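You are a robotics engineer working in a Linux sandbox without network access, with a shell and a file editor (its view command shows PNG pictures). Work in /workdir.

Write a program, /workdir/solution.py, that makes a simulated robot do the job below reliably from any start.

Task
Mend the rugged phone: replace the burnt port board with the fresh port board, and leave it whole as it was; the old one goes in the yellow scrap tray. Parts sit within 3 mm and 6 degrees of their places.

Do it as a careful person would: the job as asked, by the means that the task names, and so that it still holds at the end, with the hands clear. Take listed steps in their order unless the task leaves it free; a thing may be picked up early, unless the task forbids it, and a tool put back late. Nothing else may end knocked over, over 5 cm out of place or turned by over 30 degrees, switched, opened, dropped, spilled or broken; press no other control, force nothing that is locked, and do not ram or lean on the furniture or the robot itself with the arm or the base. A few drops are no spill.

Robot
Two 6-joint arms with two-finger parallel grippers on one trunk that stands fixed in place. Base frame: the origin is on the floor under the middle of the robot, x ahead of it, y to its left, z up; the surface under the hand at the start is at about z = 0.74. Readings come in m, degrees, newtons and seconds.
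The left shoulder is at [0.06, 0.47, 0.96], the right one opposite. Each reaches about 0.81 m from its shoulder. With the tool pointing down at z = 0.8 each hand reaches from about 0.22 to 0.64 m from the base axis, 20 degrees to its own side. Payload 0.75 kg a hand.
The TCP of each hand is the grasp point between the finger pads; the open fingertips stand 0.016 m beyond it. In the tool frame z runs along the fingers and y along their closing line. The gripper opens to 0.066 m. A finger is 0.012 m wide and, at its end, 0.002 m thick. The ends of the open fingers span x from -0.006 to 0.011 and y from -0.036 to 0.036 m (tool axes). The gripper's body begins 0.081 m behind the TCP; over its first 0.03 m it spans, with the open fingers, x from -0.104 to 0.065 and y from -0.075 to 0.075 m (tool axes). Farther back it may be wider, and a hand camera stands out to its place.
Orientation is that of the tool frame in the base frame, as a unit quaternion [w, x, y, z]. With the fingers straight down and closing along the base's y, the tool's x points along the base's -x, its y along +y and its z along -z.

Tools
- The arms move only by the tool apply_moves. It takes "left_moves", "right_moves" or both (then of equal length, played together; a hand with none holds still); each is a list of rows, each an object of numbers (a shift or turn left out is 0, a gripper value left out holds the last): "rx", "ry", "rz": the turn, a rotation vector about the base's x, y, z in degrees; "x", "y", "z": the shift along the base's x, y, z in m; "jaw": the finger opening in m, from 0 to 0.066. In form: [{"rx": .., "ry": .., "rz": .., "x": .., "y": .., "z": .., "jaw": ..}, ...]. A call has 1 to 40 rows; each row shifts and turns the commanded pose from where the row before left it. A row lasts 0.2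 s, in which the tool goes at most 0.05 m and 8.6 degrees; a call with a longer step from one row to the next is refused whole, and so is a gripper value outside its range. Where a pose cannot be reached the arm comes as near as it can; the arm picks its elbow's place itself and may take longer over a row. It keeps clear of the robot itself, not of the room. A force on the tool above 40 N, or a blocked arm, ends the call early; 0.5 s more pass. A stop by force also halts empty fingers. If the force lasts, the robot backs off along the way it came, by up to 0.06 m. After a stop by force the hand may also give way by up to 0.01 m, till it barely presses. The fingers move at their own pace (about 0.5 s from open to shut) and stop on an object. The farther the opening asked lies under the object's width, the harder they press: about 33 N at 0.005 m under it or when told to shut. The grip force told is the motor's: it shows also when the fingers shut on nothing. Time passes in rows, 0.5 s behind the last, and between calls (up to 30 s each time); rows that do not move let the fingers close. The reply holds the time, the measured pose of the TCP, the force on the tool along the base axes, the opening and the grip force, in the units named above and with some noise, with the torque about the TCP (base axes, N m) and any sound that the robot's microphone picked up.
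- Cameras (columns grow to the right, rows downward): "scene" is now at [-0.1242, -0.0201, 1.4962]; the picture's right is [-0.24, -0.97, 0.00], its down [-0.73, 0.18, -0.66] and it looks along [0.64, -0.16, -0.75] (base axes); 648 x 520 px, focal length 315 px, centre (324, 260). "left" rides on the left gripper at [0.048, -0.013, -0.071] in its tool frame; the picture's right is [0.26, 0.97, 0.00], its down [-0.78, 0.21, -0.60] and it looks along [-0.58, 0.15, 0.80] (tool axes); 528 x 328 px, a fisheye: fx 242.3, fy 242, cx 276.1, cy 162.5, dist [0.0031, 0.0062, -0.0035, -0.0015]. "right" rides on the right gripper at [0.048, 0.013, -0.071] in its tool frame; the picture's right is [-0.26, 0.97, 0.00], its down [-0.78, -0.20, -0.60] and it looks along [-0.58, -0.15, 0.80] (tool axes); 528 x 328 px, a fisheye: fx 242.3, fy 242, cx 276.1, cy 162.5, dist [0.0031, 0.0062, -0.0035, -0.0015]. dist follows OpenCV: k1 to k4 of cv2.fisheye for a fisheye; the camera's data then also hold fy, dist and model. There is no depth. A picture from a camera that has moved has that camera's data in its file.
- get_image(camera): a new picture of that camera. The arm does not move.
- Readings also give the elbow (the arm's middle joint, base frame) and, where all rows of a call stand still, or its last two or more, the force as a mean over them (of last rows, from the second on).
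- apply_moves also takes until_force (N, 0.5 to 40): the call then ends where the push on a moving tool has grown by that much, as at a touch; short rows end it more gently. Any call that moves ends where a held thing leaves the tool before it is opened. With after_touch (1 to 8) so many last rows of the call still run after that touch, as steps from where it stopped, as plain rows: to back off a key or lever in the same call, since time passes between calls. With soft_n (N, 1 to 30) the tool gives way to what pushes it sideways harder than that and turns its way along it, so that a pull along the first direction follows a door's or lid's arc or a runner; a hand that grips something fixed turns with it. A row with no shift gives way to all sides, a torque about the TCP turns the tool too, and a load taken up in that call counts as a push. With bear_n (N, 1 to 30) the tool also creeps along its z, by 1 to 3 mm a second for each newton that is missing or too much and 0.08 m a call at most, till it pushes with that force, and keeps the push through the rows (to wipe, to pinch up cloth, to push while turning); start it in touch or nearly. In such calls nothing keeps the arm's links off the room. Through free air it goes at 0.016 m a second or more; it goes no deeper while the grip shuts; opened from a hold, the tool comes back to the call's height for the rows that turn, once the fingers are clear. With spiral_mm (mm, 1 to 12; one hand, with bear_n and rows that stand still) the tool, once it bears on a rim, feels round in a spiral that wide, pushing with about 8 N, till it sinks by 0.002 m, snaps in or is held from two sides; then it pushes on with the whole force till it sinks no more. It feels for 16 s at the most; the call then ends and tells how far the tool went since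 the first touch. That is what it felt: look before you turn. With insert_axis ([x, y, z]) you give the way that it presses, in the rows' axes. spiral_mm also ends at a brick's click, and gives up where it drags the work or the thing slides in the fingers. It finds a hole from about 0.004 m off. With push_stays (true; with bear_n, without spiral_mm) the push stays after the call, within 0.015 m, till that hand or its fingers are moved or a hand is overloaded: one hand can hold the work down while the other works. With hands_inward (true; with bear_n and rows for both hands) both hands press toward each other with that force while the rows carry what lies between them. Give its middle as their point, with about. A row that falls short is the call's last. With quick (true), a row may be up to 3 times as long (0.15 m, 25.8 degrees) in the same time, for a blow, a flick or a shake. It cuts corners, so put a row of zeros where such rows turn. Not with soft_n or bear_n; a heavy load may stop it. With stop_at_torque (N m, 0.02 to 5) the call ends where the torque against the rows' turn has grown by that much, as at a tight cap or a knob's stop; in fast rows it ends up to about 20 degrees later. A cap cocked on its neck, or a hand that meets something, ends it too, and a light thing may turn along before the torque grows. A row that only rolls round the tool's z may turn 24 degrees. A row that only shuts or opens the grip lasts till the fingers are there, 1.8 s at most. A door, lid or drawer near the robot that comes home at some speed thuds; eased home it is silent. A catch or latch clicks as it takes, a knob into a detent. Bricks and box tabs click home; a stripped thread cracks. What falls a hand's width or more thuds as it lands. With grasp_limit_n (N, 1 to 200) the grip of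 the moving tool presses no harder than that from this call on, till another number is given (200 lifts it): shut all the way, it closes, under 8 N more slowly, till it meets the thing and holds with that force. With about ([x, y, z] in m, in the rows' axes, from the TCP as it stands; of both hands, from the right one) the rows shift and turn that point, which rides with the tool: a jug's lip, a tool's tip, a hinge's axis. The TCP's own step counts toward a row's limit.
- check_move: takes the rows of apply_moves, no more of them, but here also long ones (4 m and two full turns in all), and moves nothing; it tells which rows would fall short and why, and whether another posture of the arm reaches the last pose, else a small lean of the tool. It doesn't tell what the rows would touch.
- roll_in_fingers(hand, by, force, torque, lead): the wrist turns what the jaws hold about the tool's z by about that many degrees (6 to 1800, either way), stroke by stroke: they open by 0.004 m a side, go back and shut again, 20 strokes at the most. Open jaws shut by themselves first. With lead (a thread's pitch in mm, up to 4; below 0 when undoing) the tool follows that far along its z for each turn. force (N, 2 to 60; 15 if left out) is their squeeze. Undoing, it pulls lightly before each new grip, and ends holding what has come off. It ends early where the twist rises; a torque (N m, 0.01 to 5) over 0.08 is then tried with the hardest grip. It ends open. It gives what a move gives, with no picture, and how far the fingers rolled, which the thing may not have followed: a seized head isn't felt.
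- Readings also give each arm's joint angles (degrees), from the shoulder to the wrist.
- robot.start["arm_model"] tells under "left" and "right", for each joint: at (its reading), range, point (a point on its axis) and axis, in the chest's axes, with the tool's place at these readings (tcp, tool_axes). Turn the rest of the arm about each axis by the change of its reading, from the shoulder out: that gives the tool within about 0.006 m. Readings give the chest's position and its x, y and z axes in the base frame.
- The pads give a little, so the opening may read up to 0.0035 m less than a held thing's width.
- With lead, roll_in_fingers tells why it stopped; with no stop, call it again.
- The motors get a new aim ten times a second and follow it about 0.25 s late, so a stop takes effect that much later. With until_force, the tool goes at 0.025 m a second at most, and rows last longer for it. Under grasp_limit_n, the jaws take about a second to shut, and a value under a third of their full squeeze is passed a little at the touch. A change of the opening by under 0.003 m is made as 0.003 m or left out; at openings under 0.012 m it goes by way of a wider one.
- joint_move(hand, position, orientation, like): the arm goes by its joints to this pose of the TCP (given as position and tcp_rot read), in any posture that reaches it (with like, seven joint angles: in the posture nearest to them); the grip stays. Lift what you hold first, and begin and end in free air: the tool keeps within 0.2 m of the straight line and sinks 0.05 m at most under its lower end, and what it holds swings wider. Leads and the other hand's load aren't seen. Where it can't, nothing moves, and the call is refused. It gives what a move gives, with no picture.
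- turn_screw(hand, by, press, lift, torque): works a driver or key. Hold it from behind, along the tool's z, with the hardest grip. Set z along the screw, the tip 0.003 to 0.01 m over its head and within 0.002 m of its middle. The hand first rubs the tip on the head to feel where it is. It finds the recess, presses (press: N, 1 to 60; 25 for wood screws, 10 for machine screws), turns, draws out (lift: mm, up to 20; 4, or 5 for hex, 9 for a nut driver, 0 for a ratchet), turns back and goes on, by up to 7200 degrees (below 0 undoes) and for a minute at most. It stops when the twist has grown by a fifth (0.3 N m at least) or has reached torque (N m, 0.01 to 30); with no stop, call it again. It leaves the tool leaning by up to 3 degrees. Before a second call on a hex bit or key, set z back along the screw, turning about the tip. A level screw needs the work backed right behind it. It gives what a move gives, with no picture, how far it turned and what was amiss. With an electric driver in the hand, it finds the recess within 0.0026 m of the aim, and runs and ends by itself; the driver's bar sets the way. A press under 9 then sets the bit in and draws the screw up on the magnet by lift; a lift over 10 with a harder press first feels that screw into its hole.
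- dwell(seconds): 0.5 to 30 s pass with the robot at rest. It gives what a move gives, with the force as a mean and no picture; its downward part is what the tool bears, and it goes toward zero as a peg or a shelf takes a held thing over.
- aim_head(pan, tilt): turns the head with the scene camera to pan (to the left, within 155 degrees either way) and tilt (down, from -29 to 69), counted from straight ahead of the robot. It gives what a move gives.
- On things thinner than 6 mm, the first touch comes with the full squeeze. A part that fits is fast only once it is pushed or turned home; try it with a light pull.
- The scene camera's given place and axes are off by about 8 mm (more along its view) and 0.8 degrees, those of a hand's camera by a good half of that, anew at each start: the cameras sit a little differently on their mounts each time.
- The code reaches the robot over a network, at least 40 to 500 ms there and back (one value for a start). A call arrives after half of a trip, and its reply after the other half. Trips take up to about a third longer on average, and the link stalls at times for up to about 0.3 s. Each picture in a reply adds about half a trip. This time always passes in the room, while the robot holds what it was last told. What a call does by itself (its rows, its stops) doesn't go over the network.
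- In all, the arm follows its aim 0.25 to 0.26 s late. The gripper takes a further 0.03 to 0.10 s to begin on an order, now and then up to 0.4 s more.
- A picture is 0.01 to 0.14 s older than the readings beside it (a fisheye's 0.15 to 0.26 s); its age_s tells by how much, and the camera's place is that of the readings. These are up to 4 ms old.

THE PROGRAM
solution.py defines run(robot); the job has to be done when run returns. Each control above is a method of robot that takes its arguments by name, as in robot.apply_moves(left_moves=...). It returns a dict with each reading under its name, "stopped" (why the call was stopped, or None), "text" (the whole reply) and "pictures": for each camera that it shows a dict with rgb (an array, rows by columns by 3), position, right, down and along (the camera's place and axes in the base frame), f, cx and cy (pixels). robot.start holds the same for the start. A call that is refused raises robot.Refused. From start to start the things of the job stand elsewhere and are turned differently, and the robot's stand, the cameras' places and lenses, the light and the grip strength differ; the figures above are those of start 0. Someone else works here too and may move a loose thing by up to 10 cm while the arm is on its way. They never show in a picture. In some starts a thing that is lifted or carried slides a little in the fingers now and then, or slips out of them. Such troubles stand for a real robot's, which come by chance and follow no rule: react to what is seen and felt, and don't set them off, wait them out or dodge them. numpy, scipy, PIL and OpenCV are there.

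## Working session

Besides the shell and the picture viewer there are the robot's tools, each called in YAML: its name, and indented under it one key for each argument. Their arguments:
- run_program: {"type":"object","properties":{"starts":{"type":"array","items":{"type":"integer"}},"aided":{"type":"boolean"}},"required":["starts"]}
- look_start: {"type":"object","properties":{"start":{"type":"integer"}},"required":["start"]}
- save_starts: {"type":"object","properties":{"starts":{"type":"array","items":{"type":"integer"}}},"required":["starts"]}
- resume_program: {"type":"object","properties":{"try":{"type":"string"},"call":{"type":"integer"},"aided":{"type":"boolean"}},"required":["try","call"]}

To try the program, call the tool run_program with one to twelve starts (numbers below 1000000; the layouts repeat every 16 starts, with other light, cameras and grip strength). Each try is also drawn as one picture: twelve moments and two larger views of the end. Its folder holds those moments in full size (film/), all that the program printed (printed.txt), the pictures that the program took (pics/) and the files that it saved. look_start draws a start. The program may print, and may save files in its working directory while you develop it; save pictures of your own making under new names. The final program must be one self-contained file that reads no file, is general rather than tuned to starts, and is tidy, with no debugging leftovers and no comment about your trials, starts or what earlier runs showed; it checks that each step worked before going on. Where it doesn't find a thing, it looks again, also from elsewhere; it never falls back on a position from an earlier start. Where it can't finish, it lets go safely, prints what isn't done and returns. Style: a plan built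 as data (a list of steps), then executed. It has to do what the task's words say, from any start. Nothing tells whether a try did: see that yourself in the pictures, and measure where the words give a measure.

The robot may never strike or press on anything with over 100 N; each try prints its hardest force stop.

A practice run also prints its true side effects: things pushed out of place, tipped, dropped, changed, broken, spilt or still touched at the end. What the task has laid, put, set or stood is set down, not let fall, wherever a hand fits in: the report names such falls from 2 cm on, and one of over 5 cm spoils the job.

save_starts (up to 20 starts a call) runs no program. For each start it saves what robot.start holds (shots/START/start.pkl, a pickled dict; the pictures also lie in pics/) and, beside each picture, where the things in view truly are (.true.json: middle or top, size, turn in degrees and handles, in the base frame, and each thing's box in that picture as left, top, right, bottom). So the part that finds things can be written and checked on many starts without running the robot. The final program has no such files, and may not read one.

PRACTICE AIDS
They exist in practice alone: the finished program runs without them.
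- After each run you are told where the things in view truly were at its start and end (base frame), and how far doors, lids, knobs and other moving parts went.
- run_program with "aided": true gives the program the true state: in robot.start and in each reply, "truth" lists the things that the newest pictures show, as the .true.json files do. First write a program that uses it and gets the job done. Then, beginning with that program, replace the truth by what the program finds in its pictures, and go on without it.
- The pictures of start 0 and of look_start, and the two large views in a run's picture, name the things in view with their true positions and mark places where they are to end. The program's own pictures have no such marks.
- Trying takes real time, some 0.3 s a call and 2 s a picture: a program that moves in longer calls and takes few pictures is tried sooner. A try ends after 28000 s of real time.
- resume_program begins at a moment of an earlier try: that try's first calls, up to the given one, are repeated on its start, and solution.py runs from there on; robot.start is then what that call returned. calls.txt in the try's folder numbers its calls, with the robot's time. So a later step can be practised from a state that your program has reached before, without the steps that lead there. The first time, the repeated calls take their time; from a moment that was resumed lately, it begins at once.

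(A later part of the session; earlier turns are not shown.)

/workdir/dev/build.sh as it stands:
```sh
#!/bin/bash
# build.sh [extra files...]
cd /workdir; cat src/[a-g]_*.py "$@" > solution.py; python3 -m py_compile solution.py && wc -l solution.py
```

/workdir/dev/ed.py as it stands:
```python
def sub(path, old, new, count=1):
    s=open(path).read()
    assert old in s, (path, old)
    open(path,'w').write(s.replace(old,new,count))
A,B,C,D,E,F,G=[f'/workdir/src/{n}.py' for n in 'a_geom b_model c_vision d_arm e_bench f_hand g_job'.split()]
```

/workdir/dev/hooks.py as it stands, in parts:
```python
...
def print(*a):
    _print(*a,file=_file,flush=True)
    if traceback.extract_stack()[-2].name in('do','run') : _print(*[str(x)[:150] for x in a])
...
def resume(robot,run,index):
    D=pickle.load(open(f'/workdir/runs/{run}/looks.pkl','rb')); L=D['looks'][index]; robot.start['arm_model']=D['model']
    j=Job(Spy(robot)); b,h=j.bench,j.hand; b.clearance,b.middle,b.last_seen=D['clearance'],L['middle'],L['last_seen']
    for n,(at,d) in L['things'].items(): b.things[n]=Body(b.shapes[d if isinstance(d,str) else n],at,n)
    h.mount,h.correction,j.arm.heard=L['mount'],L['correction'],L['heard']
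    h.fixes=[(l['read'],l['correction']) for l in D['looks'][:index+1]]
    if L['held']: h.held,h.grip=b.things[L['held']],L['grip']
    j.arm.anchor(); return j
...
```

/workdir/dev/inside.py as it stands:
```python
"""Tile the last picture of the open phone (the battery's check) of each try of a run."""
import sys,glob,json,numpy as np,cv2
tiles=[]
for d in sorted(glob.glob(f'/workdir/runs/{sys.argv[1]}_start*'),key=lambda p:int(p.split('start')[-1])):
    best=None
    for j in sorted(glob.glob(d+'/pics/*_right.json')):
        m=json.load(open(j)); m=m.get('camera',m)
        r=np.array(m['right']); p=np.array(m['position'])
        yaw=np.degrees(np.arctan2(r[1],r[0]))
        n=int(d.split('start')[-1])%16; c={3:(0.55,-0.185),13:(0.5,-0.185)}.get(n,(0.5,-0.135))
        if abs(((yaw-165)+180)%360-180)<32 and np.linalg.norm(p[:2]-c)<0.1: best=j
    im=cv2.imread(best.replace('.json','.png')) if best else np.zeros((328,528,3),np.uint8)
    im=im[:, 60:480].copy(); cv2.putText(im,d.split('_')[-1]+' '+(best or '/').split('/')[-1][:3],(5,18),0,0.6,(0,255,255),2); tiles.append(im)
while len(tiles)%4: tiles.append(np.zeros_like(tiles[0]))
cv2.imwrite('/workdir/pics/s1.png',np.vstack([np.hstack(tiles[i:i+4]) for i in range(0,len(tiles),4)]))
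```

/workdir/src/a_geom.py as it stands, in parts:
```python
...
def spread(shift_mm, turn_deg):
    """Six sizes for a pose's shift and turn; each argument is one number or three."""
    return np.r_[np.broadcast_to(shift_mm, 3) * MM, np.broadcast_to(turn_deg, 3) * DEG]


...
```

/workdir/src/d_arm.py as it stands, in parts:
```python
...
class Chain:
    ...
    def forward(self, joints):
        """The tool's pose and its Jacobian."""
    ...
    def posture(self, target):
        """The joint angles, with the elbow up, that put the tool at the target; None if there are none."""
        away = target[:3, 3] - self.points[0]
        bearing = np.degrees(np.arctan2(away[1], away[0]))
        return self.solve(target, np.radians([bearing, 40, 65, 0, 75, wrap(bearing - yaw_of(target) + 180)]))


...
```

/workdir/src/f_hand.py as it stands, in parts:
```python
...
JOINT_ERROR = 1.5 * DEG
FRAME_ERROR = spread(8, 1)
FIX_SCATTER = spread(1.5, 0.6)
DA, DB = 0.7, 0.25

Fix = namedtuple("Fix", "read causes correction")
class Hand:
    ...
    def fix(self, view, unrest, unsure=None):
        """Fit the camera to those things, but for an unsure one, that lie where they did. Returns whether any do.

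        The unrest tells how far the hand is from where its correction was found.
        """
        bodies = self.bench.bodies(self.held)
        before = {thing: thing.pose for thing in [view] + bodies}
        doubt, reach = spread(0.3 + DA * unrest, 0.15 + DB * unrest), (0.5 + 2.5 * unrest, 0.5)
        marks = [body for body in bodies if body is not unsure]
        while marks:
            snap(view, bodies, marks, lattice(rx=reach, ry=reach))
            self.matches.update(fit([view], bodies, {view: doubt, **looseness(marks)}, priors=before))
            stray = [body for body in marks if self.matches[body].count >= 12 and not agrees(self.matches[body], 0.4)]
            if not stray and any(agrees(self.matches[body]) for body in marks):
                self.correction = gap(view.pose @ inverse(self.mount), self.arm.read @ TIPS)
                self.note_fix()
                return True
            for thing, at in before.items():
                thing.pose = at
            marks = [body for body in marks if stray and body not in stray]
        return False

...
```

```bash
cd /workdir && cat > /tmp/r3.py <<'E'
import pickle,numpy as np
np.set_printoptions(precision=1,suppress=True,linewidth=200)
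O,N=(pickle.load(open(f'/tmp/{n}.pkl','rb')) for n in('old','new'))
for run in N:
    if run not in O: continue
    o,n=O[run],N[run]; so,sn=(np.array([e[4] for e in x]) for x in(o,n)); d=np.array([a[2]-b[2] for a,b in zip(n,o)])
    print(run,len(o),'share old %.3f new %.3f'%(so.mean(),sn.mean()),'rms diff',np.sqrt((d**2).mean(0)).round(2).tolist())
    for k in np.nonzero((abs(sn-so)>0.04)|(abs(d[:,:3]).max(1)>2.5))[0][:7]: print('    ',o[k][0],o[k][1],'%.2f -> %.2f'%(so[k],sn[k]),o[k][2],n[k][2])
E
python3 /tmp/r3.py
```

```text
036_start41 90 share old 0.844 new 0.854 rms diff [0.19, 1.1, 0.9, 0.92, 0.16, 0.1]
     8 lay_aside 0.78 -> 0.71 [ 25.4 -12.3  -2.9   4.6   3.6  -2.2] [ 25.5 -10.4   1.4   2.    3.2  -2.2]
     9 set_down 0.61 -> 0.67 [ 25.7 -11.5  -3.4   4.8   3.5  -2.3] [25.6 -9.2  0.6  2.3  3.  -2.6]
     10 set_down 0.60 -> 0.65 [ 25.7 -11.2  -3.4   4.9   3.5  -2.4] [25.7 -9.1  0.4  2.3  3.  -2.7]
     11 set_down 0.74 -> 0.87 [ 25.8 -12.8  -2.1   4.3   3.5  -2.1] [25.1 -8.9 -0.2  2.3  3.3 -2.3]
     78 take 0.74 -> 0.87 [ 25.7 -12.5  -2.    4.4   3.5  -2.1] [26.  -7.8 -0.5  2.1  3.6 -1.9]
     79 take 0.72 -> 0.88 [ 26.  -11.8  -2.2   4.8   3.4  -2.2] [25.7 -8.3 -0.8  1.9  3.6 -2.2]
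     80 take 0.70 -> 0.83 [ 26.3 -11.7  -2.1   4.8   3.3  -2.2] [25.9 -8.3 -0.8  1.9  3.6 -2.2]
048_start9 110 share old 0.855 new 0.855 rms diff [0.12, 0.22, 0.2, 0.05, 0.07, 0.1]
049_start55 90 share old 0.828 new 0.828 rms diff [0.56, 0.76, 0.13, 0.21, 0.11, 0.07]
     10 lay_aside 0.00 -> 0.00 [ 1.4 10.3 -0.1  2.9 -3.  -1.3] [ 3.6  7.2 -0.   1.9 -3.4 -1.2]
     11 set_down 0.00 -> 0.00 [ 1.4 10.3 -0.1  2.9 -3.  -1.3] [ 3.7  7.3 -0.1  1.9 -3.4 -1.3]
     12 set_down 0.00 -> 0.00 [ 1.4 10.3 -0.1  2.9 -3.  -1.3] [ 3.8  7.3 -0.2  1.9 -3.4 -1.3]
052_start7 110 share old 0.806 new 0.867 rms diff [7.39, 2.03, 1.91, 0.74, 1.62, 1.06]
     34 pick_up 0.71 -> 0.86 [15.9  3.5  1.2  2.5 -2.6 -3.5] [16.1  1.   1.9  1.4 -2.5 -3.8]
     40 tumble 0.18 -> 0.67 [16.4 -0.1  0.7  1.  -2.5 -4. ] [  7.3 -14.2  -7.6  -2.6   1.3  -3.2]
     59 turn_over 0.23 -> 0.87 [15.6 -0.4  6.1  1.9 -2.3 -3.5] [-2.2  7.3 -3.1  3.7  1.8  0.7]
     60 lower 0.18 -> 0.81 [15.6 -0.4  6.1  1.9 -2.3 -3.5] [-2.7  6.7 -4.   3.5  2.   0.6]
     61 lower 0.16 -> 0.81 [15.6 -0.4  6.1  1.9 -2.3 -3.5] [-2.9  6.1 -4.9  3.3  2.2  0.6]
     71 turn_over 0.20 -> 0.87 [16.2 -2.2  1.2  0.7 -2.3 -3.9] [-2.8  7.4 -2.   3.7  1.7  0.8]
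     72 lower 0.32 -> 0.85 [25.   5.9 -5.7  1.1 -3.6 -2.2] [-3.2  6.2 -4.6  3.4  2.1  0.6]
049_start61 91 share old 0.836 new 0.836 rms diff [0.2, 0.31, 0.15, 0.1, 0.11, 0.06]
054_start3 110 share old 0.806 new 0.821 rms diff [1.29, 0.91, 1.45, 0.37, 0.86, 0.36]
     9 pick_up 0.83 -> 0.74 [ 8.6  7.6 -1.6  3.   0.2 -1.6] [ 8.6  7.2 -0.8  2.8  0.  -1.5]
     10 lay_aside 0.86 -> 0.77 [ 9.6  4.7  2.3  2.9  2.1 -2.2] [ 7.9  5.7  0.7  2.   0.4 -2.2]
     34 pick_up 0.68 -> 0.75 [11.2  3.9  1.2  2.5  0.6 -2. ] [10.3  6.6 -0.2  1.9 -0.1 -2.5]
     40 tumble 0.59 -> 0.63 [13.2  0.1 -7.4  1.8 -0.2 -2.9] [ 4.  -1.8 -3.3  1.4  1.  -2.3]
     44 pick_up 0.81 -> 0.77 [10.5  5.8 -0.1  2.1  1.  -3. ] [10.   4.7 -0.6  2.3  0.4 -2.6]
     47 pick_up 0.64 -> 0.72 [10.5  4.8 -0.6  1.9  0.7 -3.2] [10.1  4.1 -0.7  2.1  0.4 -2.8]
     48 hold 0.70 -> 0.64 [10.6  4.7 -0.5  1.9  0.6 -3.2] [10.2  4.  -0.6  2.1  0.3 -2.8]
049_start53 89 share old 0.842 new 0.840 rms diff [0.4, 0.16, 0.58, 0.14, 0.17, 0.05]
     10 lay_aside 0.84 -> 0.73 [15.5  3.5  2.8 -1.  -1.   1.6] [13.6  3.  -0.3 -0.4 -1.7  1.6]
     11 set_down 0.87 -> 0.84 [15.9  4.   2.6 -0.9 -1.1  1.8] [13.9  3.8 -0.4 -0.3 -1.7  1.7]
     12 set_down 0.85 -> 0.86 [15.9  4.1  2.5 -0.9 -1.1  1.8] [14.   4.  -0.4 -0.2 -1.7  1.8]
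049_start58 90 share old 0.850 new 0.850 rms diff [0.41, 0.4, 0.13, 0.09, 0.08, 0.06]
     86 put_in 0.83 -> 0.91 [  8.6 -16.3  -1.5  -0.3  -1.3   2.8] [  8.9 -16.1  -1.3  -0.1  -1.    2.7]
```

```bash
cd /workdir && python3 - <<'E'
exec(open('dev/ed.py').read())
sub(F,"DA, DB = 0.7, 0.25\n","")
sub(F,"spread(0.3 + DA * unrest, 0.15 + DB * unrest)","spread(0.3 + 0.7 * unrest, 0.15 + 0.25 * unrest)")
sub(F,'''The unrest tells how far the hand is from where its correction was found.''','''The unrest tells how far the hand is from its last fix. The doubt is kept small, so that a few edges at the
        picture's rim, which a shadow may displace, can't drag the fit far.''')
sub('dev/hooks.py',"    h.fixes=[(l['read'],l['correction']) for l in D['looks'][:index+1]]\n","""    ch=j.arm.chain
    for l in D['looks'][:index+1]:
        q=ch.posture(l['read'])
        if q is not None: h.fixes.append(Fix(l['read'],np.c_[ch.forward(q)[1]*JOINT_ERROR,np.diag(FRAME_ERROR)],l['correction']))
""")
E
dev/build.sh dev/hooks.py; awk 'length>120' src/*.py
```

```text
1718 solution.py
```

run_program:
  starts: [95,100,101,102,103,104,105,106,107,108,109,111]

```text
start 95: the program ran to its end; ended at 447 s after 299 calls; force stops 0; side effects: none; picture: runs/061_start95/film.png
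truly, at the start (base frame, m): fresh port board middle [0.343, -0.038, 0.756], turned -165.0 degrees; orange back cover middle [0.5, -0.116, 0.768], turned 180.0 degrees; yellow scrap tray top [0.35, -0.205, 0.744], turned -180.0 degrees; leaflet middle [0.52, -0.443, 0.873], turned 168.0 degrees; board rest middle [0.343, -0.038, 0.746], turned -165.0 degrees; yellow scrap tray middle [0.35, -0.205, 0.752], turned -180.0 degrees; rugged phone middle [0.5, -0.135, 0.759], turned 180.0 degrees
truly, at the end (base frame, m): fresh port board middle [0.5, -0.073, 0.761], turned 180.0 degrees; orange back cover middle [0.5, -0.116, 0.768], turned -180.0 degrees; burnt port board middle [0.35, -0.206, 0.748], turned 180.0 degrees; yellow scrap tray top [0.35, -0.205, 0.744], turned -180.0 degrees; board rest middle [0.343, -0.038, 0.746], turned -165.0 degrees; yellow scrap tray middle [0.35, -0.205, 0.752], turned -180.0 degrees; rugged phone middle [0.5, -0.135, 0.759], turned -180.0 degrees; leaflet middle [0.52, -0.443, 0.873], turned 168.0 degrees
The phone is mended, and the burnt board lies in the tray.

start 100: the program ran to its end; ended at 468 s after 347 calls; force stops 0; side effects: none; picture: runs/061_start100/film.png
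truly, at the start (base frame, m): fresh port board middle [0.337, -0.024, 0.756], turned 173.0 degrees; orange back cover middle [0.5, -0.116, 0.768], turned 180.0 degrees; yellow scrap tray top [0.35, -0.205, 0.744], turned -180.0 degrees; board rest middle [0.337, -0.024, 0.746], turned 173.0 degrees; yellow scrap tray middle [0.35, -0.205, 0.752], turned -180.0 degrees; leaflet middle [0.515, -0.484, 0.873], turned 176.0 degrees; rugged phone middle [0.5, -0.135, 0.759], turned 180.0 degrees
truly, at the end (base frame, m): fresh port board middle [0.501, -0.073, 0.761], turned 179.0 degrees; orange back cover middle [0.5, -0.115, 0.768], turned 180.0 degrees; burnt port board middle [0.349, -0.206, 0.748], turned -180.0 degrees; yellow scrap tray top [0.35, -0.205, 0.744], turned -180.0 degrees; yellow scrap tray middle [0.35, -0.205, 0.752], turned -180.0 degrees; board rest middle [0.337, -0.024, 0.746], turned 173.0 degrees; rugged phone middle [0.5, -0.135, 0.759], turned 180.0 degrees; leaflet middle [0.515, -0.484, 0.873], turned 176.0 degrees
put the battery back: the battery isn't where it was
The phone is mended, and the burnt board lies in the tray.

start 101: the program ran to its end; ended at 429 s after 309 calls; force stops 0; side effects: none; picture: runs/061_start101/film.png
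truly, at the start (base frame, m): fresh port board middle [0.331, -0.048, 0.756], turned -148.0 degrees; orange back cover middle [0.5, -0.116, 0.768], turned 180.0 degrees; yellow scrap tray top [0.35, -0.205, 0.744], turned -180.0 degrees; board rest middle [0.331, -0.048, 0.746], turned -148.0 degrees; yellow scrap tray middle [0.35, -0.205, 0.752], turned -180.0 degrees; rugged phone middle [0.5, -0.135, 0.759], turned 180.0 degrees
truly, at the end (base frame, m): fresh port board middle [0.5, -0.073, 0.761], turned -180.0 degrees; orange back cover middle [0.5, -0.116, 0.768], turned -180.0 degrees; burnt port board middle [0.35, -0.207, 0.748], turned 180.0 degrees; yellow scrap tray top [0.35, -0.206, 0.744], turned 180.0 degrees; board rest middle [0.331, -0.048, 0.746], turned -148.0 degrees; yellow scrap tray middle [0.35, -0.206, 0.752], turned 180.0 degrees; rugged phone middle [0.5, -0.135, 0.759], turned -180.0 degrees; leaflet middle [0.522, -0.489, 0.873], turned -179.0 degrees
The phone is mended, and the burnt board lies in the tray.

start 102: the program ran to its end; ended at 385 s after 293 calls; force stops 0; side effects: none; picture: runs/061_start102/film.png
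truly, at the start (base frame, m): fresh port board middle [0.357, -0.029, 0.756], turned -152.0 degrees; orange back cover middle [0.5, -0.116, 0.768], turned -180.0 degrees; yellow scrap tray top [0.35, -0.205, 0.744], turned -180.0 degrees; yellow scrap tray middle [0.35, -0.205, 0.752], turned -180.0 degrees; leaflet middle [0.492, -0.446, 0.873], turned -180.0 degrees; rugged phone middle [0.5, -0.135, 0.759], turned -180.0 degrees; board rest middle [0.357, -0.029, 0.746], turned -152.0 degrees
truly, at the end (base frame, m): fresh port board middle [0.5, -0.073, 0.761], turned -180.0 degrees; orange back cover middle [0.5, -0.115, 0.768], turned -180.0 degrees; burnt port board middle [0.348, -0.206, 0.748], turned 180.0 degrees; yellow scrap tray top [0.35, -0.205, 0.744], turned -180.0 degrees; yellow scrap tray middle [0.35, -0.205, 0.752], turned -180.0 degrees; board rest middle [0.357, -0.029, 0.746], turned -152.0 degrees; rugged phone middle [0.5, -0.134, 0.759], turned -180.0 degrees; leaflet middle [0.492, -0.446, 0.873], turned -180.0 degrees
The phone is mended, and the burnt board lies in the tray.

start 103: the program ran to its end; ended at 393 s after 301 calls; force stops 0; side effects: none; picture: runs/061_start103/film.png
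truly, at the start (base frame, m): fresh port board middle [0.329, -0.042, 0.756], turned -175.0 degrees; orange back cover middle [0.5, -0.116, 0.768], turned 180.0 degrees; yellow scrap tray top [0.35, -0.205, 0.744], turned -180.0 degrees; board rest middle [0.329, -0.042, 0.746], turned -175.0 degrees; rugged phone middle [0.5, -0.135, 0.759], turned 180.0 degrees; yellow scrap tray middle [0.35, -0.205, 0.752], turned -180.0 degrees
truly, at the end (base frame, m): fresh port board middle [0.499, -0.073, 0.761], turned -180.0 degrees; orange back cover middle [0.5, -0.116, 0.768], turned 180.0 degrees; burnt port board middle [0.348, -0.206, 0.748], turned 179.0 degrees; yellow scrap tray top [0.35, -0.205, 0.744], turned 180.0 degrees; board rest middle [0.329, -0.042, 0.746], turned -175.0 degrees; yellow scrap tray middle [0.35, -0.205, 0.752], turned 180.0 degrees; rugged phone middle [0.5, -0.135, 0.759], turned -180.0 degrees; leaflet middle [0.536, -0.478, 0.873], turned 173.0 degrees
The phone is mended, and the burnt board lies in the tray.

start 104: the program ran to its end; ended at 485 s after 300 calls; force stops 0; side effects: none; picture: runs/061_start104/film.png
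truly, at the start (base frame, m): fresh port board middle [0.374, -0.074, 0.756], turned -177.0 degrees; orange back cover middle [0.5, -0.116, 0.768], turned 180.0 degrees; yellow scrap tray top [0.35, -0.205, 0.744], turned -180.0 degrees; leaflet middle [0.497, -0.483, 0.873], turned 176.0 degrees; board rest middle [0.374, -0.074, 0.746], turned -177.0 degrees; yellow scrap tray middle [0.35, -0.205, 0.752], turned -180.0 degrees; rugged phone middle [0.5, -0.135, 0.759], turned 180.0 degrees
truly, at the end (base frame, m): fresh port board middle [0.5, -0.073, 0.761], turned 180.0 degrees; orange back cover middle [0.5, -0.115, 0.768], turned -180.0 degrees; burnt port board middle [0.351, -0.206, 0.748], turned 179.0 degrees; yellow scrap tray top [0.35, -0.206, 0.744], turned 179.0 degrees; board rest middle [0.374, -0.074, 0.746], turned -177.0 degrees; yellow scrap tray middle [0.35, -0.206, 0.752], turned 179.0 degrees; rugged phone middle [0.5, -0.135, 0.759], turned -180.0 degrees; leaflet middle [0.497, -0.483, 0.873], turned 176.0 degrees
The phone is mended, and the burnt board lies in the tray.

start 105: the program ran to its end; ended at 424 s after 341 calls; force stops 0; side effects: none; picture: runs/061_start105/film.png
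truly, at the start (base frame, m): fresh port board middle [0.345, -0.08, 0.756], turned 170.0 degrees; orange back cover middle [0.5, -0.116, 0.768], turned -180.0 degrees; yellow scrap tray top [0.35, -0.205, 0.744], turned -180.0 degrees; yellow scrap tray middle [0.35, -0.205, 0.752], turned -180.0 degrees; board rest middle [0.345, -0.08, 0.746], turned 170.0 degrees; rugged phone middle [0.5, -0.135, 0.759], turned -180.0 degrees; leaflet middle [0.543, -0.435, 0.873], turned 162.0 degrees
truly, at the end (base frame, m): fresh port board middle [0.5, -0.072, 0.761], turned -180.0 degrees; orange back cover middle [0.5, -0.115, 0.768], turned -180.0 degrees; burnt port board middle [0.35, -0.206, 0.748], turned 180.0 degrees; yellow scrap tray top [0.35, -0.205, 0.744], turned -180.0 degrees; board rest middle [0.345, -0.08, 0.746], turned 170.0 degrees; yellow scrap tray middle [0.35, -0.205, 0.752], turned -180.0 degrees; rugged phone middle [0.5, -0.134, 0.759], turned -180.0 degrees; leaflet middle [0.543, -0.435, 0.873], turned 162.0 degrees
put the battery back: the battery isn't in its seat
The phone is mended, and the burnt board lies in the tray.

start 106: the program ran to its end; ended at 433 s after 287 calls; force stops 0; side effects: none; picture: runs/061_start106/film.png
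truly, at the start (base frame, m): fresh port board middle [0.32, -0.049, 0.756], turned 169.0 degrees; orange back cover middle [0.5, -0.116, 0.768], turned 180.0 degrees; yellow scrap tray top [0.374, -0.181, 0.744], turned 112.0 degrees; leaflet middle [0.511, -0.468, 0.873], turned 178.0 degrees; yellow scrap tray middle [0.374, -0.181, 0.752], turned 112.0 degrees; board rest middle [0.32, -0.049, 0.746], turned 169.0 degrees; rugged phone middle [0.5, -0.135, 0.759], turned 180.0 degrees
truly, at the end (base frame, m): fresh port board middle [0.5, -0.073, 0.761], turned -179.0 degrees; orange back cover middle [0.5, -0.116, 0.768], turned -180.0 degrees; burnt port board middle [0.374, -0.183, 0.748], turned 113.0 degrees; yellow scrap tray top [0.374, -0.181, 0.744], turned 112.0 degrees; yellow scrap tray middle [0.374, -0.181, 0.752], turned 112.0 degrees; board rest middle [0.32, -0.049, 0.746], turned 169.0 degrees; rugged phone middle [0.5, -0.135, 0.759], turned -180.0 degrees; leaflet middle [0.511, -0.468, 0.873], turned 178.0 degrees
The phone is mended, and the burnt board lies in the tray.

start 107: the program ran to its end; ended at 497 s after 309 calls; force stops 0; side effects: none; picture: runs/061_start107/film.png
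truly, at the start (base frame, m): fresh port board middle [0.323, -0.102, 0.756], turned 168.0 degrees; orange back cover middle [0.5, -0.116, 0.768], turned 180.0 degrees; yellow scrap tray top [0.35, -0.205, 0.744], turned -180.0 degrees; board rest middle [0.323, -0.102, 0.746], turned 168.0 degrees; leaflet middle [0.501, -0.423, 0.873], turned 165.0 degrees; yellow scrap tray middle [0.35, -0.205, 0.752], turned -180.0 degrees; rugged phone middle [0.5, -0.135, 0.759], turned 180.0 degrees
truly, at the end (base frame, m): fresh port board middle [0.5, -0.073, 0.761], turned -180.0 degrees; orange back cover middle [0.5, -0.116, 0.768], turned -180.0 degrees; burnt port board middle [0.35, -0.206, 0.748], turned 179.0 degrees; yellow scrap tray top [0.35, -0.205, 0.744], turned 180.0 degrees; board rest middle [0.323, -0.102, 0.746], turned 168.0 degrees; yellow scrap tray middle [0.35, -0.205, 0.752], turned 180.0 degrees; rugged phone middle [0.5, -0.135, 0.759], turned -180.0 degrees; leaflet middle [0.501, -0.423, 0.873], turned 165.0 degrees
The phone is mended, and the burnt board lies in the tray.

start 108: the program ran to its end; ended at 401 s after 296 calls; force stops 0; side effects: none; picture: runs/061_start108/film.png
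truly, at the start (base frame, m): fresh port board middle [0.344, -0.019, 0.756], turned 169.0 degrees; orange back cover middle [0.5, -0.116, 0.768], turned -180.0 degrees; yellow scrap tray top [0.35, -0.205, 0.744], turned -180.0 degrees; board rest middle [0.344, -0.019, 0.746], turned 169.0 degrees; yellow scrap tray middle [0.35, -0.205, 0.752], turned -180.0 degrees; rugged phone middle [0.5, -0.135, 0.759], turned -180.0 degrees; leaflet middle [0.545, -0.433, 0.873], turned -174.0 degrees
truly, at the end (base frame, m): fresh port board middle [0.5, -0.073, 0.761], turned 180.0 degrees; orange back cover middle [0.5, -0.115, 0.768], turned -180.0 degrees; burnt port board middle [0.348, -0.205, 0.748], turned -180.0 degrees; yellow scrap tray top [0.35, -0.205, 0.744], turned -180.0 degrees; yellow scrap tray middle [0.35, -0.205, 0.752], turned -180.0 degrees; board rest middle [0.344, -0.019, 0.746], turned 169.0 degrees; rugged phone middle [0.5, -0.134, 0.759], turned -180.0 degrees; leaflet middle [0.545, -0.433, 0.873], turned -174.0 degrees
The phone is mended, and the burnt board lies in the tray.

start 109: the program ran to its end; ended at 429 s after 330 calls; force stops 0; side effects: none; picture: runs/061_start109/film.png
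truly, at the start (base frame, m): fresh port board middle [0.333, -0.074, 0.756], turned 155.0 degrees; orange back cover middle [0.5, -0.166, 0.768], turned 180.0 degrees; yellow scrap tray top [0.35, -0.255, 0.744], turned -180.0 degrees; leaflet middle [0.501, -0.518, 0.873], turned 178.0 degrees; board rest middle [0.333, -0.074, 0.746], turned 155.0 degrees; rugged phone middle [0.5, -0.185, 0.759], turned 180.0 degrees; yellow scrap tray middle [0.35, -0.255, 0.752], turned -180.0 degrees
truly, at the end (base frame, m): fresh port board middle [0.499, -0.123, 0.761], turned -180.0 degrees; orange back cover middle [0.5, -0.166, 0.768], turned -180.0 degrees; burnt port board middle [0.349, -0.254, 0.748], turned 180.0 degrees; yellow scrap tray top [0.35, -0.255, 0.744], turned -180.0 degrees; yellow scrap tray middle [0.35, -0.255, 0.752], turned -180.0 degrees; board rest middle [0.333, -0.074, 0.746], turned 155.0 degrees; rugged phone middle [0.5, -0.185, 0.759], turned -180.0 degrees; leaflet middle [0.501, -0.518, 0.873], turned 178.0 degrees
take the battery out: the battery slipped out of the fingers
The phone is mended, and the burnt board lies in the tray.

start 111: the program ran to its end; ended at 624 s after 403 calls; force stops 0; side effects: none; picture: runs/061_start111/film.png
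truly, at the start (base frame, m): fresh port board middle [0.343, -0.038, 0.756], turned -165.0 degrees; orange back cover middle [0.5, -0.116, 0.768], turned 180.0 degrees; yellow scrap tray top [0.35, -0.205, 0.744], turned -180.0 degrees; board rest middle [0.343, -0.038, 0.746], turned -165.0 degrees; leaflet middle [0.52, -0.443, 0.873], turned 168.0 degrees; yellow scrap tray middle [0.35, -0.205, 0.752], turned -180.0 degrees; rugged phone middle [0.5, -0.135, 0.759], turned 180.0 degrees
truly, at the end (base frame, m): fresh port board middle [0.5, -0.073, 0.761], turned -180.0 degrees; orange back cover middle [0.5, -0.116, 0.768], turned -180.0 degrees; burnt port board middle [0.352, -0.206, 0.748], turned 180.0 degrees; yellow scrap tray top [0.35, -0.205, 0.744], turned -180.0 degrees; yellow scrap tray middle [0.35, -0.205, 0.752], turned -180.0 degrees; board rest middle [0.343, -0.038, 0.746], turned -165.0 degrees; rugged phone middle [0.5, -0.135, 0.759], turned -180.0 degrees; leaflet middle [0.52, -0.443, 0.873], turned 168.0 degrees
put the fresh board in: the fresh board isn't in its seat
The phone is mended, and the burnt board lies in the tray.
```

```bash
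cd /workdir && sed -n '/== put the battery back/,/== press/p' runs/061_start105/log.txt | cut -c1-220 | sed -n '8,45p'; echo; sed -n '/== put the fresh/,/== put the speaker/p' runs/061_start111/log.txt | cut -c1-220 | sed -n '8,60p'
```

```text
         refit battery 0.56/190 [-81.7 137.5 -10.    0.    0.  -73.9] 
  285 #230 L72 pick_up tips [-98.3 132.8   6.1] dc [ 0.1  0.   0.2  0.1 -0.1  0. ] batt:1.00/395 hold:0.88/283 phon:0.79/136 tray:1.00/18 boar:1.00/72
         held [ -1.1 -15.5   5.1] at [-83.1 136.    1.   -0.4  -0.  -73.8] w 0.047 
  291 #233 L73 put_in tips [-1.5  1.6 36.7] dc [-2.6  0.9 -2.3  1.1  0.1 -0.2] batt:1.00/395 hold:1.00/141 phon:0.64/259 cove:0.98/103 tray:1.00/13 boar:1.00/75
         held [ -1.1 -15.5   5.1] at [-0.2 17.2 32.   1.3  0.  -0.6] w 0.047 
  293 #235 L74 put_in tips [-1.3  2.9 18.4] dc [-0.  -0.3  0.2 -0.   0.  -0.1] batt:1.00/395 hold:0.99/135 phon:0.70/410 cove:0.99/86 spea:0.59/27 boar:1.00/44 fres:0.83/54
         held [ -1.1 -15.5   5.1] at [-0.1 18.4 13.3  0.   0.2 -0.2] w 0.047 
         settle H0.1,-0.5,-2.4,0.2 0.0,0.4,0.5,-0.0 -1.3,-0.5,0.7,-0.0 -> [-0.3  0.1  0.8  0.1  0.   0.1] wind 0.2
  297 #239 L75 put_in tips [-0.7  2.3 15.2] dc [ 0.1  0.  -0.   0.  -0.1 -0. ] batt:1.00/395 hold:0.99/144 phon:0.72/414 cove:0.99/85 spea:0.69/32 boar:1.00/40 fres:0.96/57
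         held [ -1.1 -15.5   5.1] at [ 0.5 17.8 10.1 -0.1 -0.1 -0.2] w 0.047 
         RELEASE battery [ 0.45 -0.06  3.13 -0.08 -0.1  -0.18]
  304 #244 L76 examine tips [-0.2  5.3 47.3] dc [-0.3 -0.   0.1  0.   0.1  0.2] hold:0.99/188 phon:0.76/540 cove:0.98/105 spea:0.82/49 tray:1.00/18 boar:1.00/74 fres:0.82/85
  306 #246 L77 examine tips [ 21.8 -35.7  45.9] dc [-0.5  0.6 -0.3  0.3 -0.1 -0.1] hold:0.98/215 phon:0.76/686 cove:1.00/199 spea:0.93/60 burn:0.79/14 tray:1.00/43 boar:1.00/15 fres:0.95/58
         refit battery 0.84/397 [-0.1 15.3  7.1  0.   0.  -0.7] 
         refit_askew battery 0.93/0 [-0.3 14.7  8.2 -2.  -0.5 -1.1] 
put the battery back: the battery isn't in its seat
  311 #250 L78 pick_up tips [-2.9  5.8 50. ] dc [ 0.5 -0.8  0.2 -0.4  0.   0.1] hold:0.99/180 phon:0.87/539 cove:0.98/127 batt:0.88/206 spea:0.78/59 tray:0.95/20 boar:1.00/75 fres:0.93/86
  313 #252 L79 pick_up tips [-1.6  3.1 22.4] dc [ 0.1 -0.  -0.  -0.1 -0.  -0.2] hold:0.99/170 phon:0.85/482 cove:0.99/90 batt:0.83/206 spea:0.81/57 boar:0.98/42 fres:0.77/75
  313 #253 L80 pick_up tips [-2.   2.8 22.4] dc [-0.3 -0.2  0.1 -0.1  0.1 -0. ] hold:0.99/170 phon:0.85/483 cove:0.99/91 batt:0.84/206 spea:0.78/58 boar:1.00/42 fres:0.79/75
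  316 #255 L81 pick_up tips [-0.7  3.1 13.2] dc [ 0.4  0.1 -0.1  0.  -0.1 -0. ] hold:0.98/164 phon:0.82/453 cove:0.99/85 batt:0.84/206 spea:0.79/58 boar:1.00/34 fres:0.93/72
         settle H-0.3,-0.6,-2.3,0.1 H-0.5,-0.4,-1.0,0.1 -> [ 1.   1.1 -0.5  0.3 -0.3  0. ] wind 0.4
  322 #261 L82 hold tips [-0.2  3.4 11.3] dc [-0.1  0.1 -0.2  0.   0.   0. ] hold:0.99/142 phon:0.86/407 cove:0.99/83 batt:0.84/189 spea:0.82/57 boar:0.97/36 fres:0.93/71
  325 #263 L83 pick_up tips [-1.4  2.7 23.2] dc [-0.2  0.1 -0.   0.   0.1  0. ] batt:1.00/397 hold:1.00/137 phon:0.85/371 cove:0.99/90 spea:0.54/24 boar:1.00/46 fres:0.76/42
         held [ -0.  -12.2   2.6] at [-1.1 14.8 20.1 -2.1 -0.3 -0.8] w 0.047 
  329 #266 L84 put_in tips [ 1.5  6.  35.8] dc [ 0.7  0.4  0.1  0.1 -0.1  0.1] batt:1.00/397 hold:0.99/136 phon:0.80/234 cove:0.98/87 boar:1.00/67
         held [ -0.  -12.2   2.6] at [ 1.5 18.2 33.2  0.1 -0.3  0.2] w 0.047 
  331 #268 L85 put_in tips [ 0.1  4.5 15.4] dc [-0.4 -0.2  0.1 -0.1  0.1 -0.1] batt:1.00/397 hold:0.96/139 phon:0.87/387 cove:0.99/81 spea:0.68/31 boar:1.00/41 fres:0.93/55
         held [ -0.  -12.2   2.6] at [ 0.1 16.7 12.7 -0.3  0.1 -0.2] w 0.047 
         settle H-0.1,1.2,-1.8,0.2 -0.7,0.2,-0.1,0.1 -0.1,0.6,-0.3,0.1 -0.3,0.4,-0.3,0.1 -0.3,0.4,-0.4,0.1 -0.2,0.4,-0.3,0.1 -0.4,0.1,-0.5,0.1 -0.4,-0.1,-0.6,0.1 H-0.4,-0.2,-0.7,0.1 0.6,1.0,0.5,0.1 -> [ 0.2  0.2  0.3 -0.
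  342 #279 L86 put_in tips [-0.   5.5 13.3] dc [ 0.2 -0.   0.1  0.  -0.  -0. ] batt:1.00/397 hold:0.99/140 phon:0.86/392 cove:0.99/78 spea:0.69/35 boar:1.00/39 fres:0.95/55
         held [ -0.  -12.2   2.6] at [ 0.  17.7 10.7  0.  -0.1 -0.1] w 0.047 
         RELEASE battery [ 0.02 -0.2   3.67  0.02 -0.06 -0.08]
  348 #284 L87 examine tips [-0.5  5.5 46.3] dc [-0.3  0.1  0.1  0.   0.1  0.2] hold:1.00/186 phon:0.87/539 cove:0.95/106 spea:0.78/51 tray:1.00/18 boar:1.00/76 fres:0.88/85
  351 #286 L88 examine tips [ 23.1 -36.2  48.5] dc [-0.5  0.4 -0.7  0.3 -0.1 -0. ] hold:0.98/212 phon:0.83/683 cove:1.00/200 spea:0.90/59 burn:0.77/13 tray:1.00/45 boar:1.00/30 fres:0.93/58
         refit battery 0.84/395 [ 0.1 17.6  7.1  0.  -0.  -0.1] 
         refit_askew battery 0.84/0 [ 0.1 17.6  7.1  0.  -0.  -0.1] 
== press the cover home (t=351, call 286)

  258 #162 L50 pick_up tips [-142.6   98.    20.3] dc [-0.1  0.1  0.   0.   0.   0. ] fres:1.00/350 hold:0.95/166 batt:0.97/176 spea:1.00/22 burn:0.87/46 tray:1.00/86 boar:1.00/70
         held [13.8 -1.9  4.3] at [-156.4   96.2   16.    -0.2    0.2   15.4] w 0.0109 
  264 #165 L51 put_in tips [12.5 61.4 39.2] dc [-1.1  1.7  0.5  0.2  0.6 -0.1] fres:0.98/350 hold:1.00/125 phon:0.84/786 cove:1.00/70
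         held [13.8 -1.9  4.3] at [-1.3 63.2 35.1  0.4  0.7  0.3] w 0.0109 
  268 #167 L52 put_in tips [13.8 59.6 16.4] dc [ 0.1 -0.  -0.   0.   0.1  0. ] fres:0.98/350 hold:1.00/66 phon:0.81/732 cove:1.00/20
         held [13.8 -1.9  4.3] at [ 0.  61.5 12.2 -0.1  0.2 -0.1] w 0.0109 
         settle -0.0,0.5,-1.1,0.1 H-0.1,0.4,-1.3,0.2 -1.5,-0.2,-0.8,-0.1 H1.6,1.0,-0.2,0.1 1.2,0.5,0.5,0.0 0.4,-0.6,0.1,-0.0 0.3,-0.7,0.0,-0.0 0.3,-0.6,0.0,-0.0 0.3,-0.6,0.0,-0.0 0.8,0.2,0.2,-0.1 -0.2,-0.8,-0.2,-0.1 H-0.
  287 #182 L53 put_in tips [14.  60.5 16. ] dc [ 0.3 -0.1  0.2 -0.  -0.1  0.1] fres:0.98/350 hold:0.97/66 phon:0.81/727 cove:1.00/21
         held [13.8 -1.9  4.3] at [ 0.2 62.4 11.7 -0.   0.   0.1] w 0.0109 
         RELEASE fresh board [ 0.16  0.37  4.74 -0.04  0.    0.06]
  295 #187 L54 examine tips [13.2 61.  48.4] dc [-0.4  0.2 -0.1  0.   0.1  0. ] hold:0.99/170 phon:0.82/945 cove:0.94/68
  298 #189 L55 examine tips [-25.5  40.7  45.6] dc [-0.1 -0.7  0.1 -0.  -0.1 -0.1] hold:0.85/289 phon:0.81/820 cove:0.85/108 tray:0.82/89
         refit fresh board 0.60/228 [ 1.2 63.8  7.1  0.   0.  -4. ] 
         refit_askew fresh board 0.92/0 [-0.8 64.6 10.1  9.   2.6 -2.9] 
put the fresh board in: the fresh board isn't in its seat
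  304 #193 L56 pick_up tips [14.9 57.2 53.6] dc [-0.5  1.1 -0.5  0.2 -0.3  0.1] hold:0.98/125 phon:0.88/939 fres:0.94/117
  307 #195 L57 pick_up tips [12.8 62.  23.4] dc [ 0.1 -0.1  0.   0.   0.   0. ] hold:0.99/81 phon:0.81/656 fres:0.80/122
         settle 0.2,-1.8,-1.7,-0.3 0.6,-1.6,-1.7,-0.5 0.3,-1.6,-1.9,-0.5 H1.6,-0.4,-2.0,-0.6 -> [ 0.5  0.8 -0.2  0.1 -0.1  0.1] wind 0.3
  313 #200 L58 pick_up tips [12.4 59.4 21.9] dc [-0.1 -0.  -0.   0.   0.1 -0. ] hold:1.00/84 phon:0.82/653 fres:0.79/120
  316 #202 L59 pick_up tips [12.9 60.7 16. ] dc [ 0.1 -0.1 -0.   0.  -0.  -0. ] hold:1.00/77 phon:0.81/609 fres:0.84/118
         settle H-0.3,0.9,-1.3,-0.0 H-1.8,-0.8,-2.3,0.1 -> [-0.1 -0.1 -0.7  0.  -0.  -0.1] wind 1.1
         settle H-0.6,-0.6,-3.0,-0.1 -> [-0.2 -0.  -0.6 -0.   0.  -0.1] wind 1.2
  326 #209 L60 hold tips [14.1 62.9 14. ] dc [-0.1  0.1 -0.  -0.  -0.   0. ] hold:1.00/67 phon:0.81/578 cove:1.00/15 fres:0.86/88
  329 #211 L61 pick_up tips [15.  63.9 26.9] dc [ 0.1 -0.2  0.  -0.  -0.  -0. ] fres:1.00/361 hold:1.00/72 phon:0.80/636 cove:0.92/12
         held [13.4 -1.9  4.8] at [ 1.6 67.2 23.2  9.   2.5 -3.2] w 0.0108 
  336 #214 L62 lay_aside tips [  13.2 -133.7   42.5] dc [-0.3  0.9  0.4 -0.   0.4 -0.1] fres:1.00/361 hold:0.79/176 phon:0.84/422 cove:0.99/75
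         held [13.4 -1.9  4.8] at [  -0.2 -131.6   37.8    0.1   -0.    -0.6] w 0.0108 
  339 #216 L63 lower tips [  14.3 -132.7    0.6] dc [-0.  -0.4  0.   0.1  0.1 -0.1] fres:0.99/361 hold:0.68/90 phon:0.87/265 cove:0.84/95
         held [13.4 -1.9  4.8] at [   0.8 -130.8   -4.2   -0.1   -0.    -0.1] w 0.0108 
  341 #218 L64 lower tips [  13.6 -132.    -5.8] dc [-0.1  0.1  0.2  0.   0.   0. ] fres:0.99/361 hold:0.67/82 phon:0.84/247 cove:0.75/99
         held [13.4 -1.9  4.8] at [   0.2 -130.1  -10.6    0.1   -0.    -0.1] w 0.0108 
         RELEASE fresh board [ 0.    0.   -0.61  0.11 -0.03  0.  ]
  346 #221 L65 set_down tips [  13.7 -131.8   47.9] dc [ 0.2  0.4 -0.1 -0.  -0.   0. ] hold:0.80/182 phon:0.84/447 cove:0.96/124 fres:0.99/115
  350 #224 L66 pick_up tips [  11.  -132.7   44.4] dc [-0.1  0.1  0.2  0.   0.   0. ] hold:0.78/170 phon:0.86/446 cove:1.00/115 fres:0.98/116
  353 #226 L67 pick_up tips [  13.7 -131.4    2.6] dc [-0.2 -0.5  0.2 -0.   0.1 -0. ] hold:0.68/84 phon:0.86/237 cove:0.85/130 fres:0.79/121
  353 #227 L68 pick_up tips [  13.7 -131.4    2.7] dc [-0.1  0.   0.1  0.   0.   0. ] hold:0.68/84 phon:0.87/238 cove:0.87/131 fres:0.82/121
  356 #229 L69 pick_up tips [  13.5 -131.6   -4.4] dc [ 0.1 -0.3  0.1 -0.  -0.  -0. ] hold:0.68/77 phon:0.84/208 cove:0.77/133 fres:0.78/118
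         settle H0.4,-0.2,-2.0,0.2 -> [ 0.3 -0.5 -0.5 -0.1  0.   0.2] wind 0.3
  363 #234 L70 hold tips [  13.8 -130.9   -5.6] dc [-0.1  0.1 -0.2  0.   0.1 -0. ] hold:0.67/82 phon:0.84/244 cove:0.74/99 fres:0.79/89
  366 #236 L71 pick_up tips [  14.7 -130.1   10.1] dc [-0.1  0.1 -0.1  0.1  0.1  0. ] fres:0.98/355 hold:0.71/103 phon:0.85/314 cove:0.91/94
         held [13.4 -1.8  4.4] at [   1.3 -128.2    5.7    0.2   -0.2   -0.5] w 0.0108 
  372 #239 L72 put_in tips [13.5 61.6 38.1] dc [ 1.2 -0.6 -0.3 -0.3 -0.4 -0.1] fres:0.98/355 hold:0.99/122 phon:0.84/798 cove:1.00/77
         held [13.4 -1.8  4.4] at [ 0.1 63.4 33.6 -0.1 -0.3  0.2] w 0.0108 
  375 #241 L73 put_in tips [11.8 60.5 15.8] dc [-0.  -0.1  0.1  0.   0.   0. ] fres:0.99/355 hold:0.99/72 phon:0.82/709 cove:1.00/15
         held [13.4 -1.8  4.4] at [-1.7 62.4 11.4  0.1  0.2 -0.3] w 0.0108 
         settle 1.7,-0.4,-0.3,0.3 1.1,-0.6,-0.4,0.1 0.9,-0.3,-0.5,0.2 -0.6,-0.4,-1.0,0.2 0.3,0.8,-0.4,0.2 0.3,0.8,-0.4,0.2 0.0,0.5,-0.5,0.2 H-0.4,-0.4,-0.8,0.2 -0.6,1.5,-0.8,0.1 -1.1,1.1,-0.9,0.2 -0.5,1.6,-0.9,0.2 -0.8,1
  393 #256 L74 put_in tips [13.2 60.1 16.6] dc [-0.   0.1 -0.   0.   0.   0. ] fres:0.97/355 hold:1.00/68 phon:0.82/727 cove:1.00/17
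         held [13.4 -1.8  4.4] at [-0.2 62.  12.2 -0.1 -0.1 -0.3] w 0.0108 
         RELEASE fresh board [-0.16  0.01  5.21 -0.08 -0.13 -0.27]
  401 #261 L75 examine tips [13.3 59.8 45.6] dc [-0.2 -0.1 -0.3 -0.   0.   0. ] hold:0.98/162 phon:0.82/920 cove:0.97/65
  404 #263 L76 examine tips [-24.5  40.4  46.9] dc [ 0.  -0.5  0.3 -0.1 -0.1 -0. ] hold:0.86/280 phon:0.83/831 cove:0.84/108 tray:0.81/86
         refit fresh board 0.91/231 [-0.3 62.2  7.1  0.   0.  -0.4] 
         refit_askew fresh board 0.88/0 [-0.3 62.2  7.1  0.   0.  -0.4] 
```

```bash
cd /workdir && python3 dev/inside.py 061
```

```text
(no output)
```

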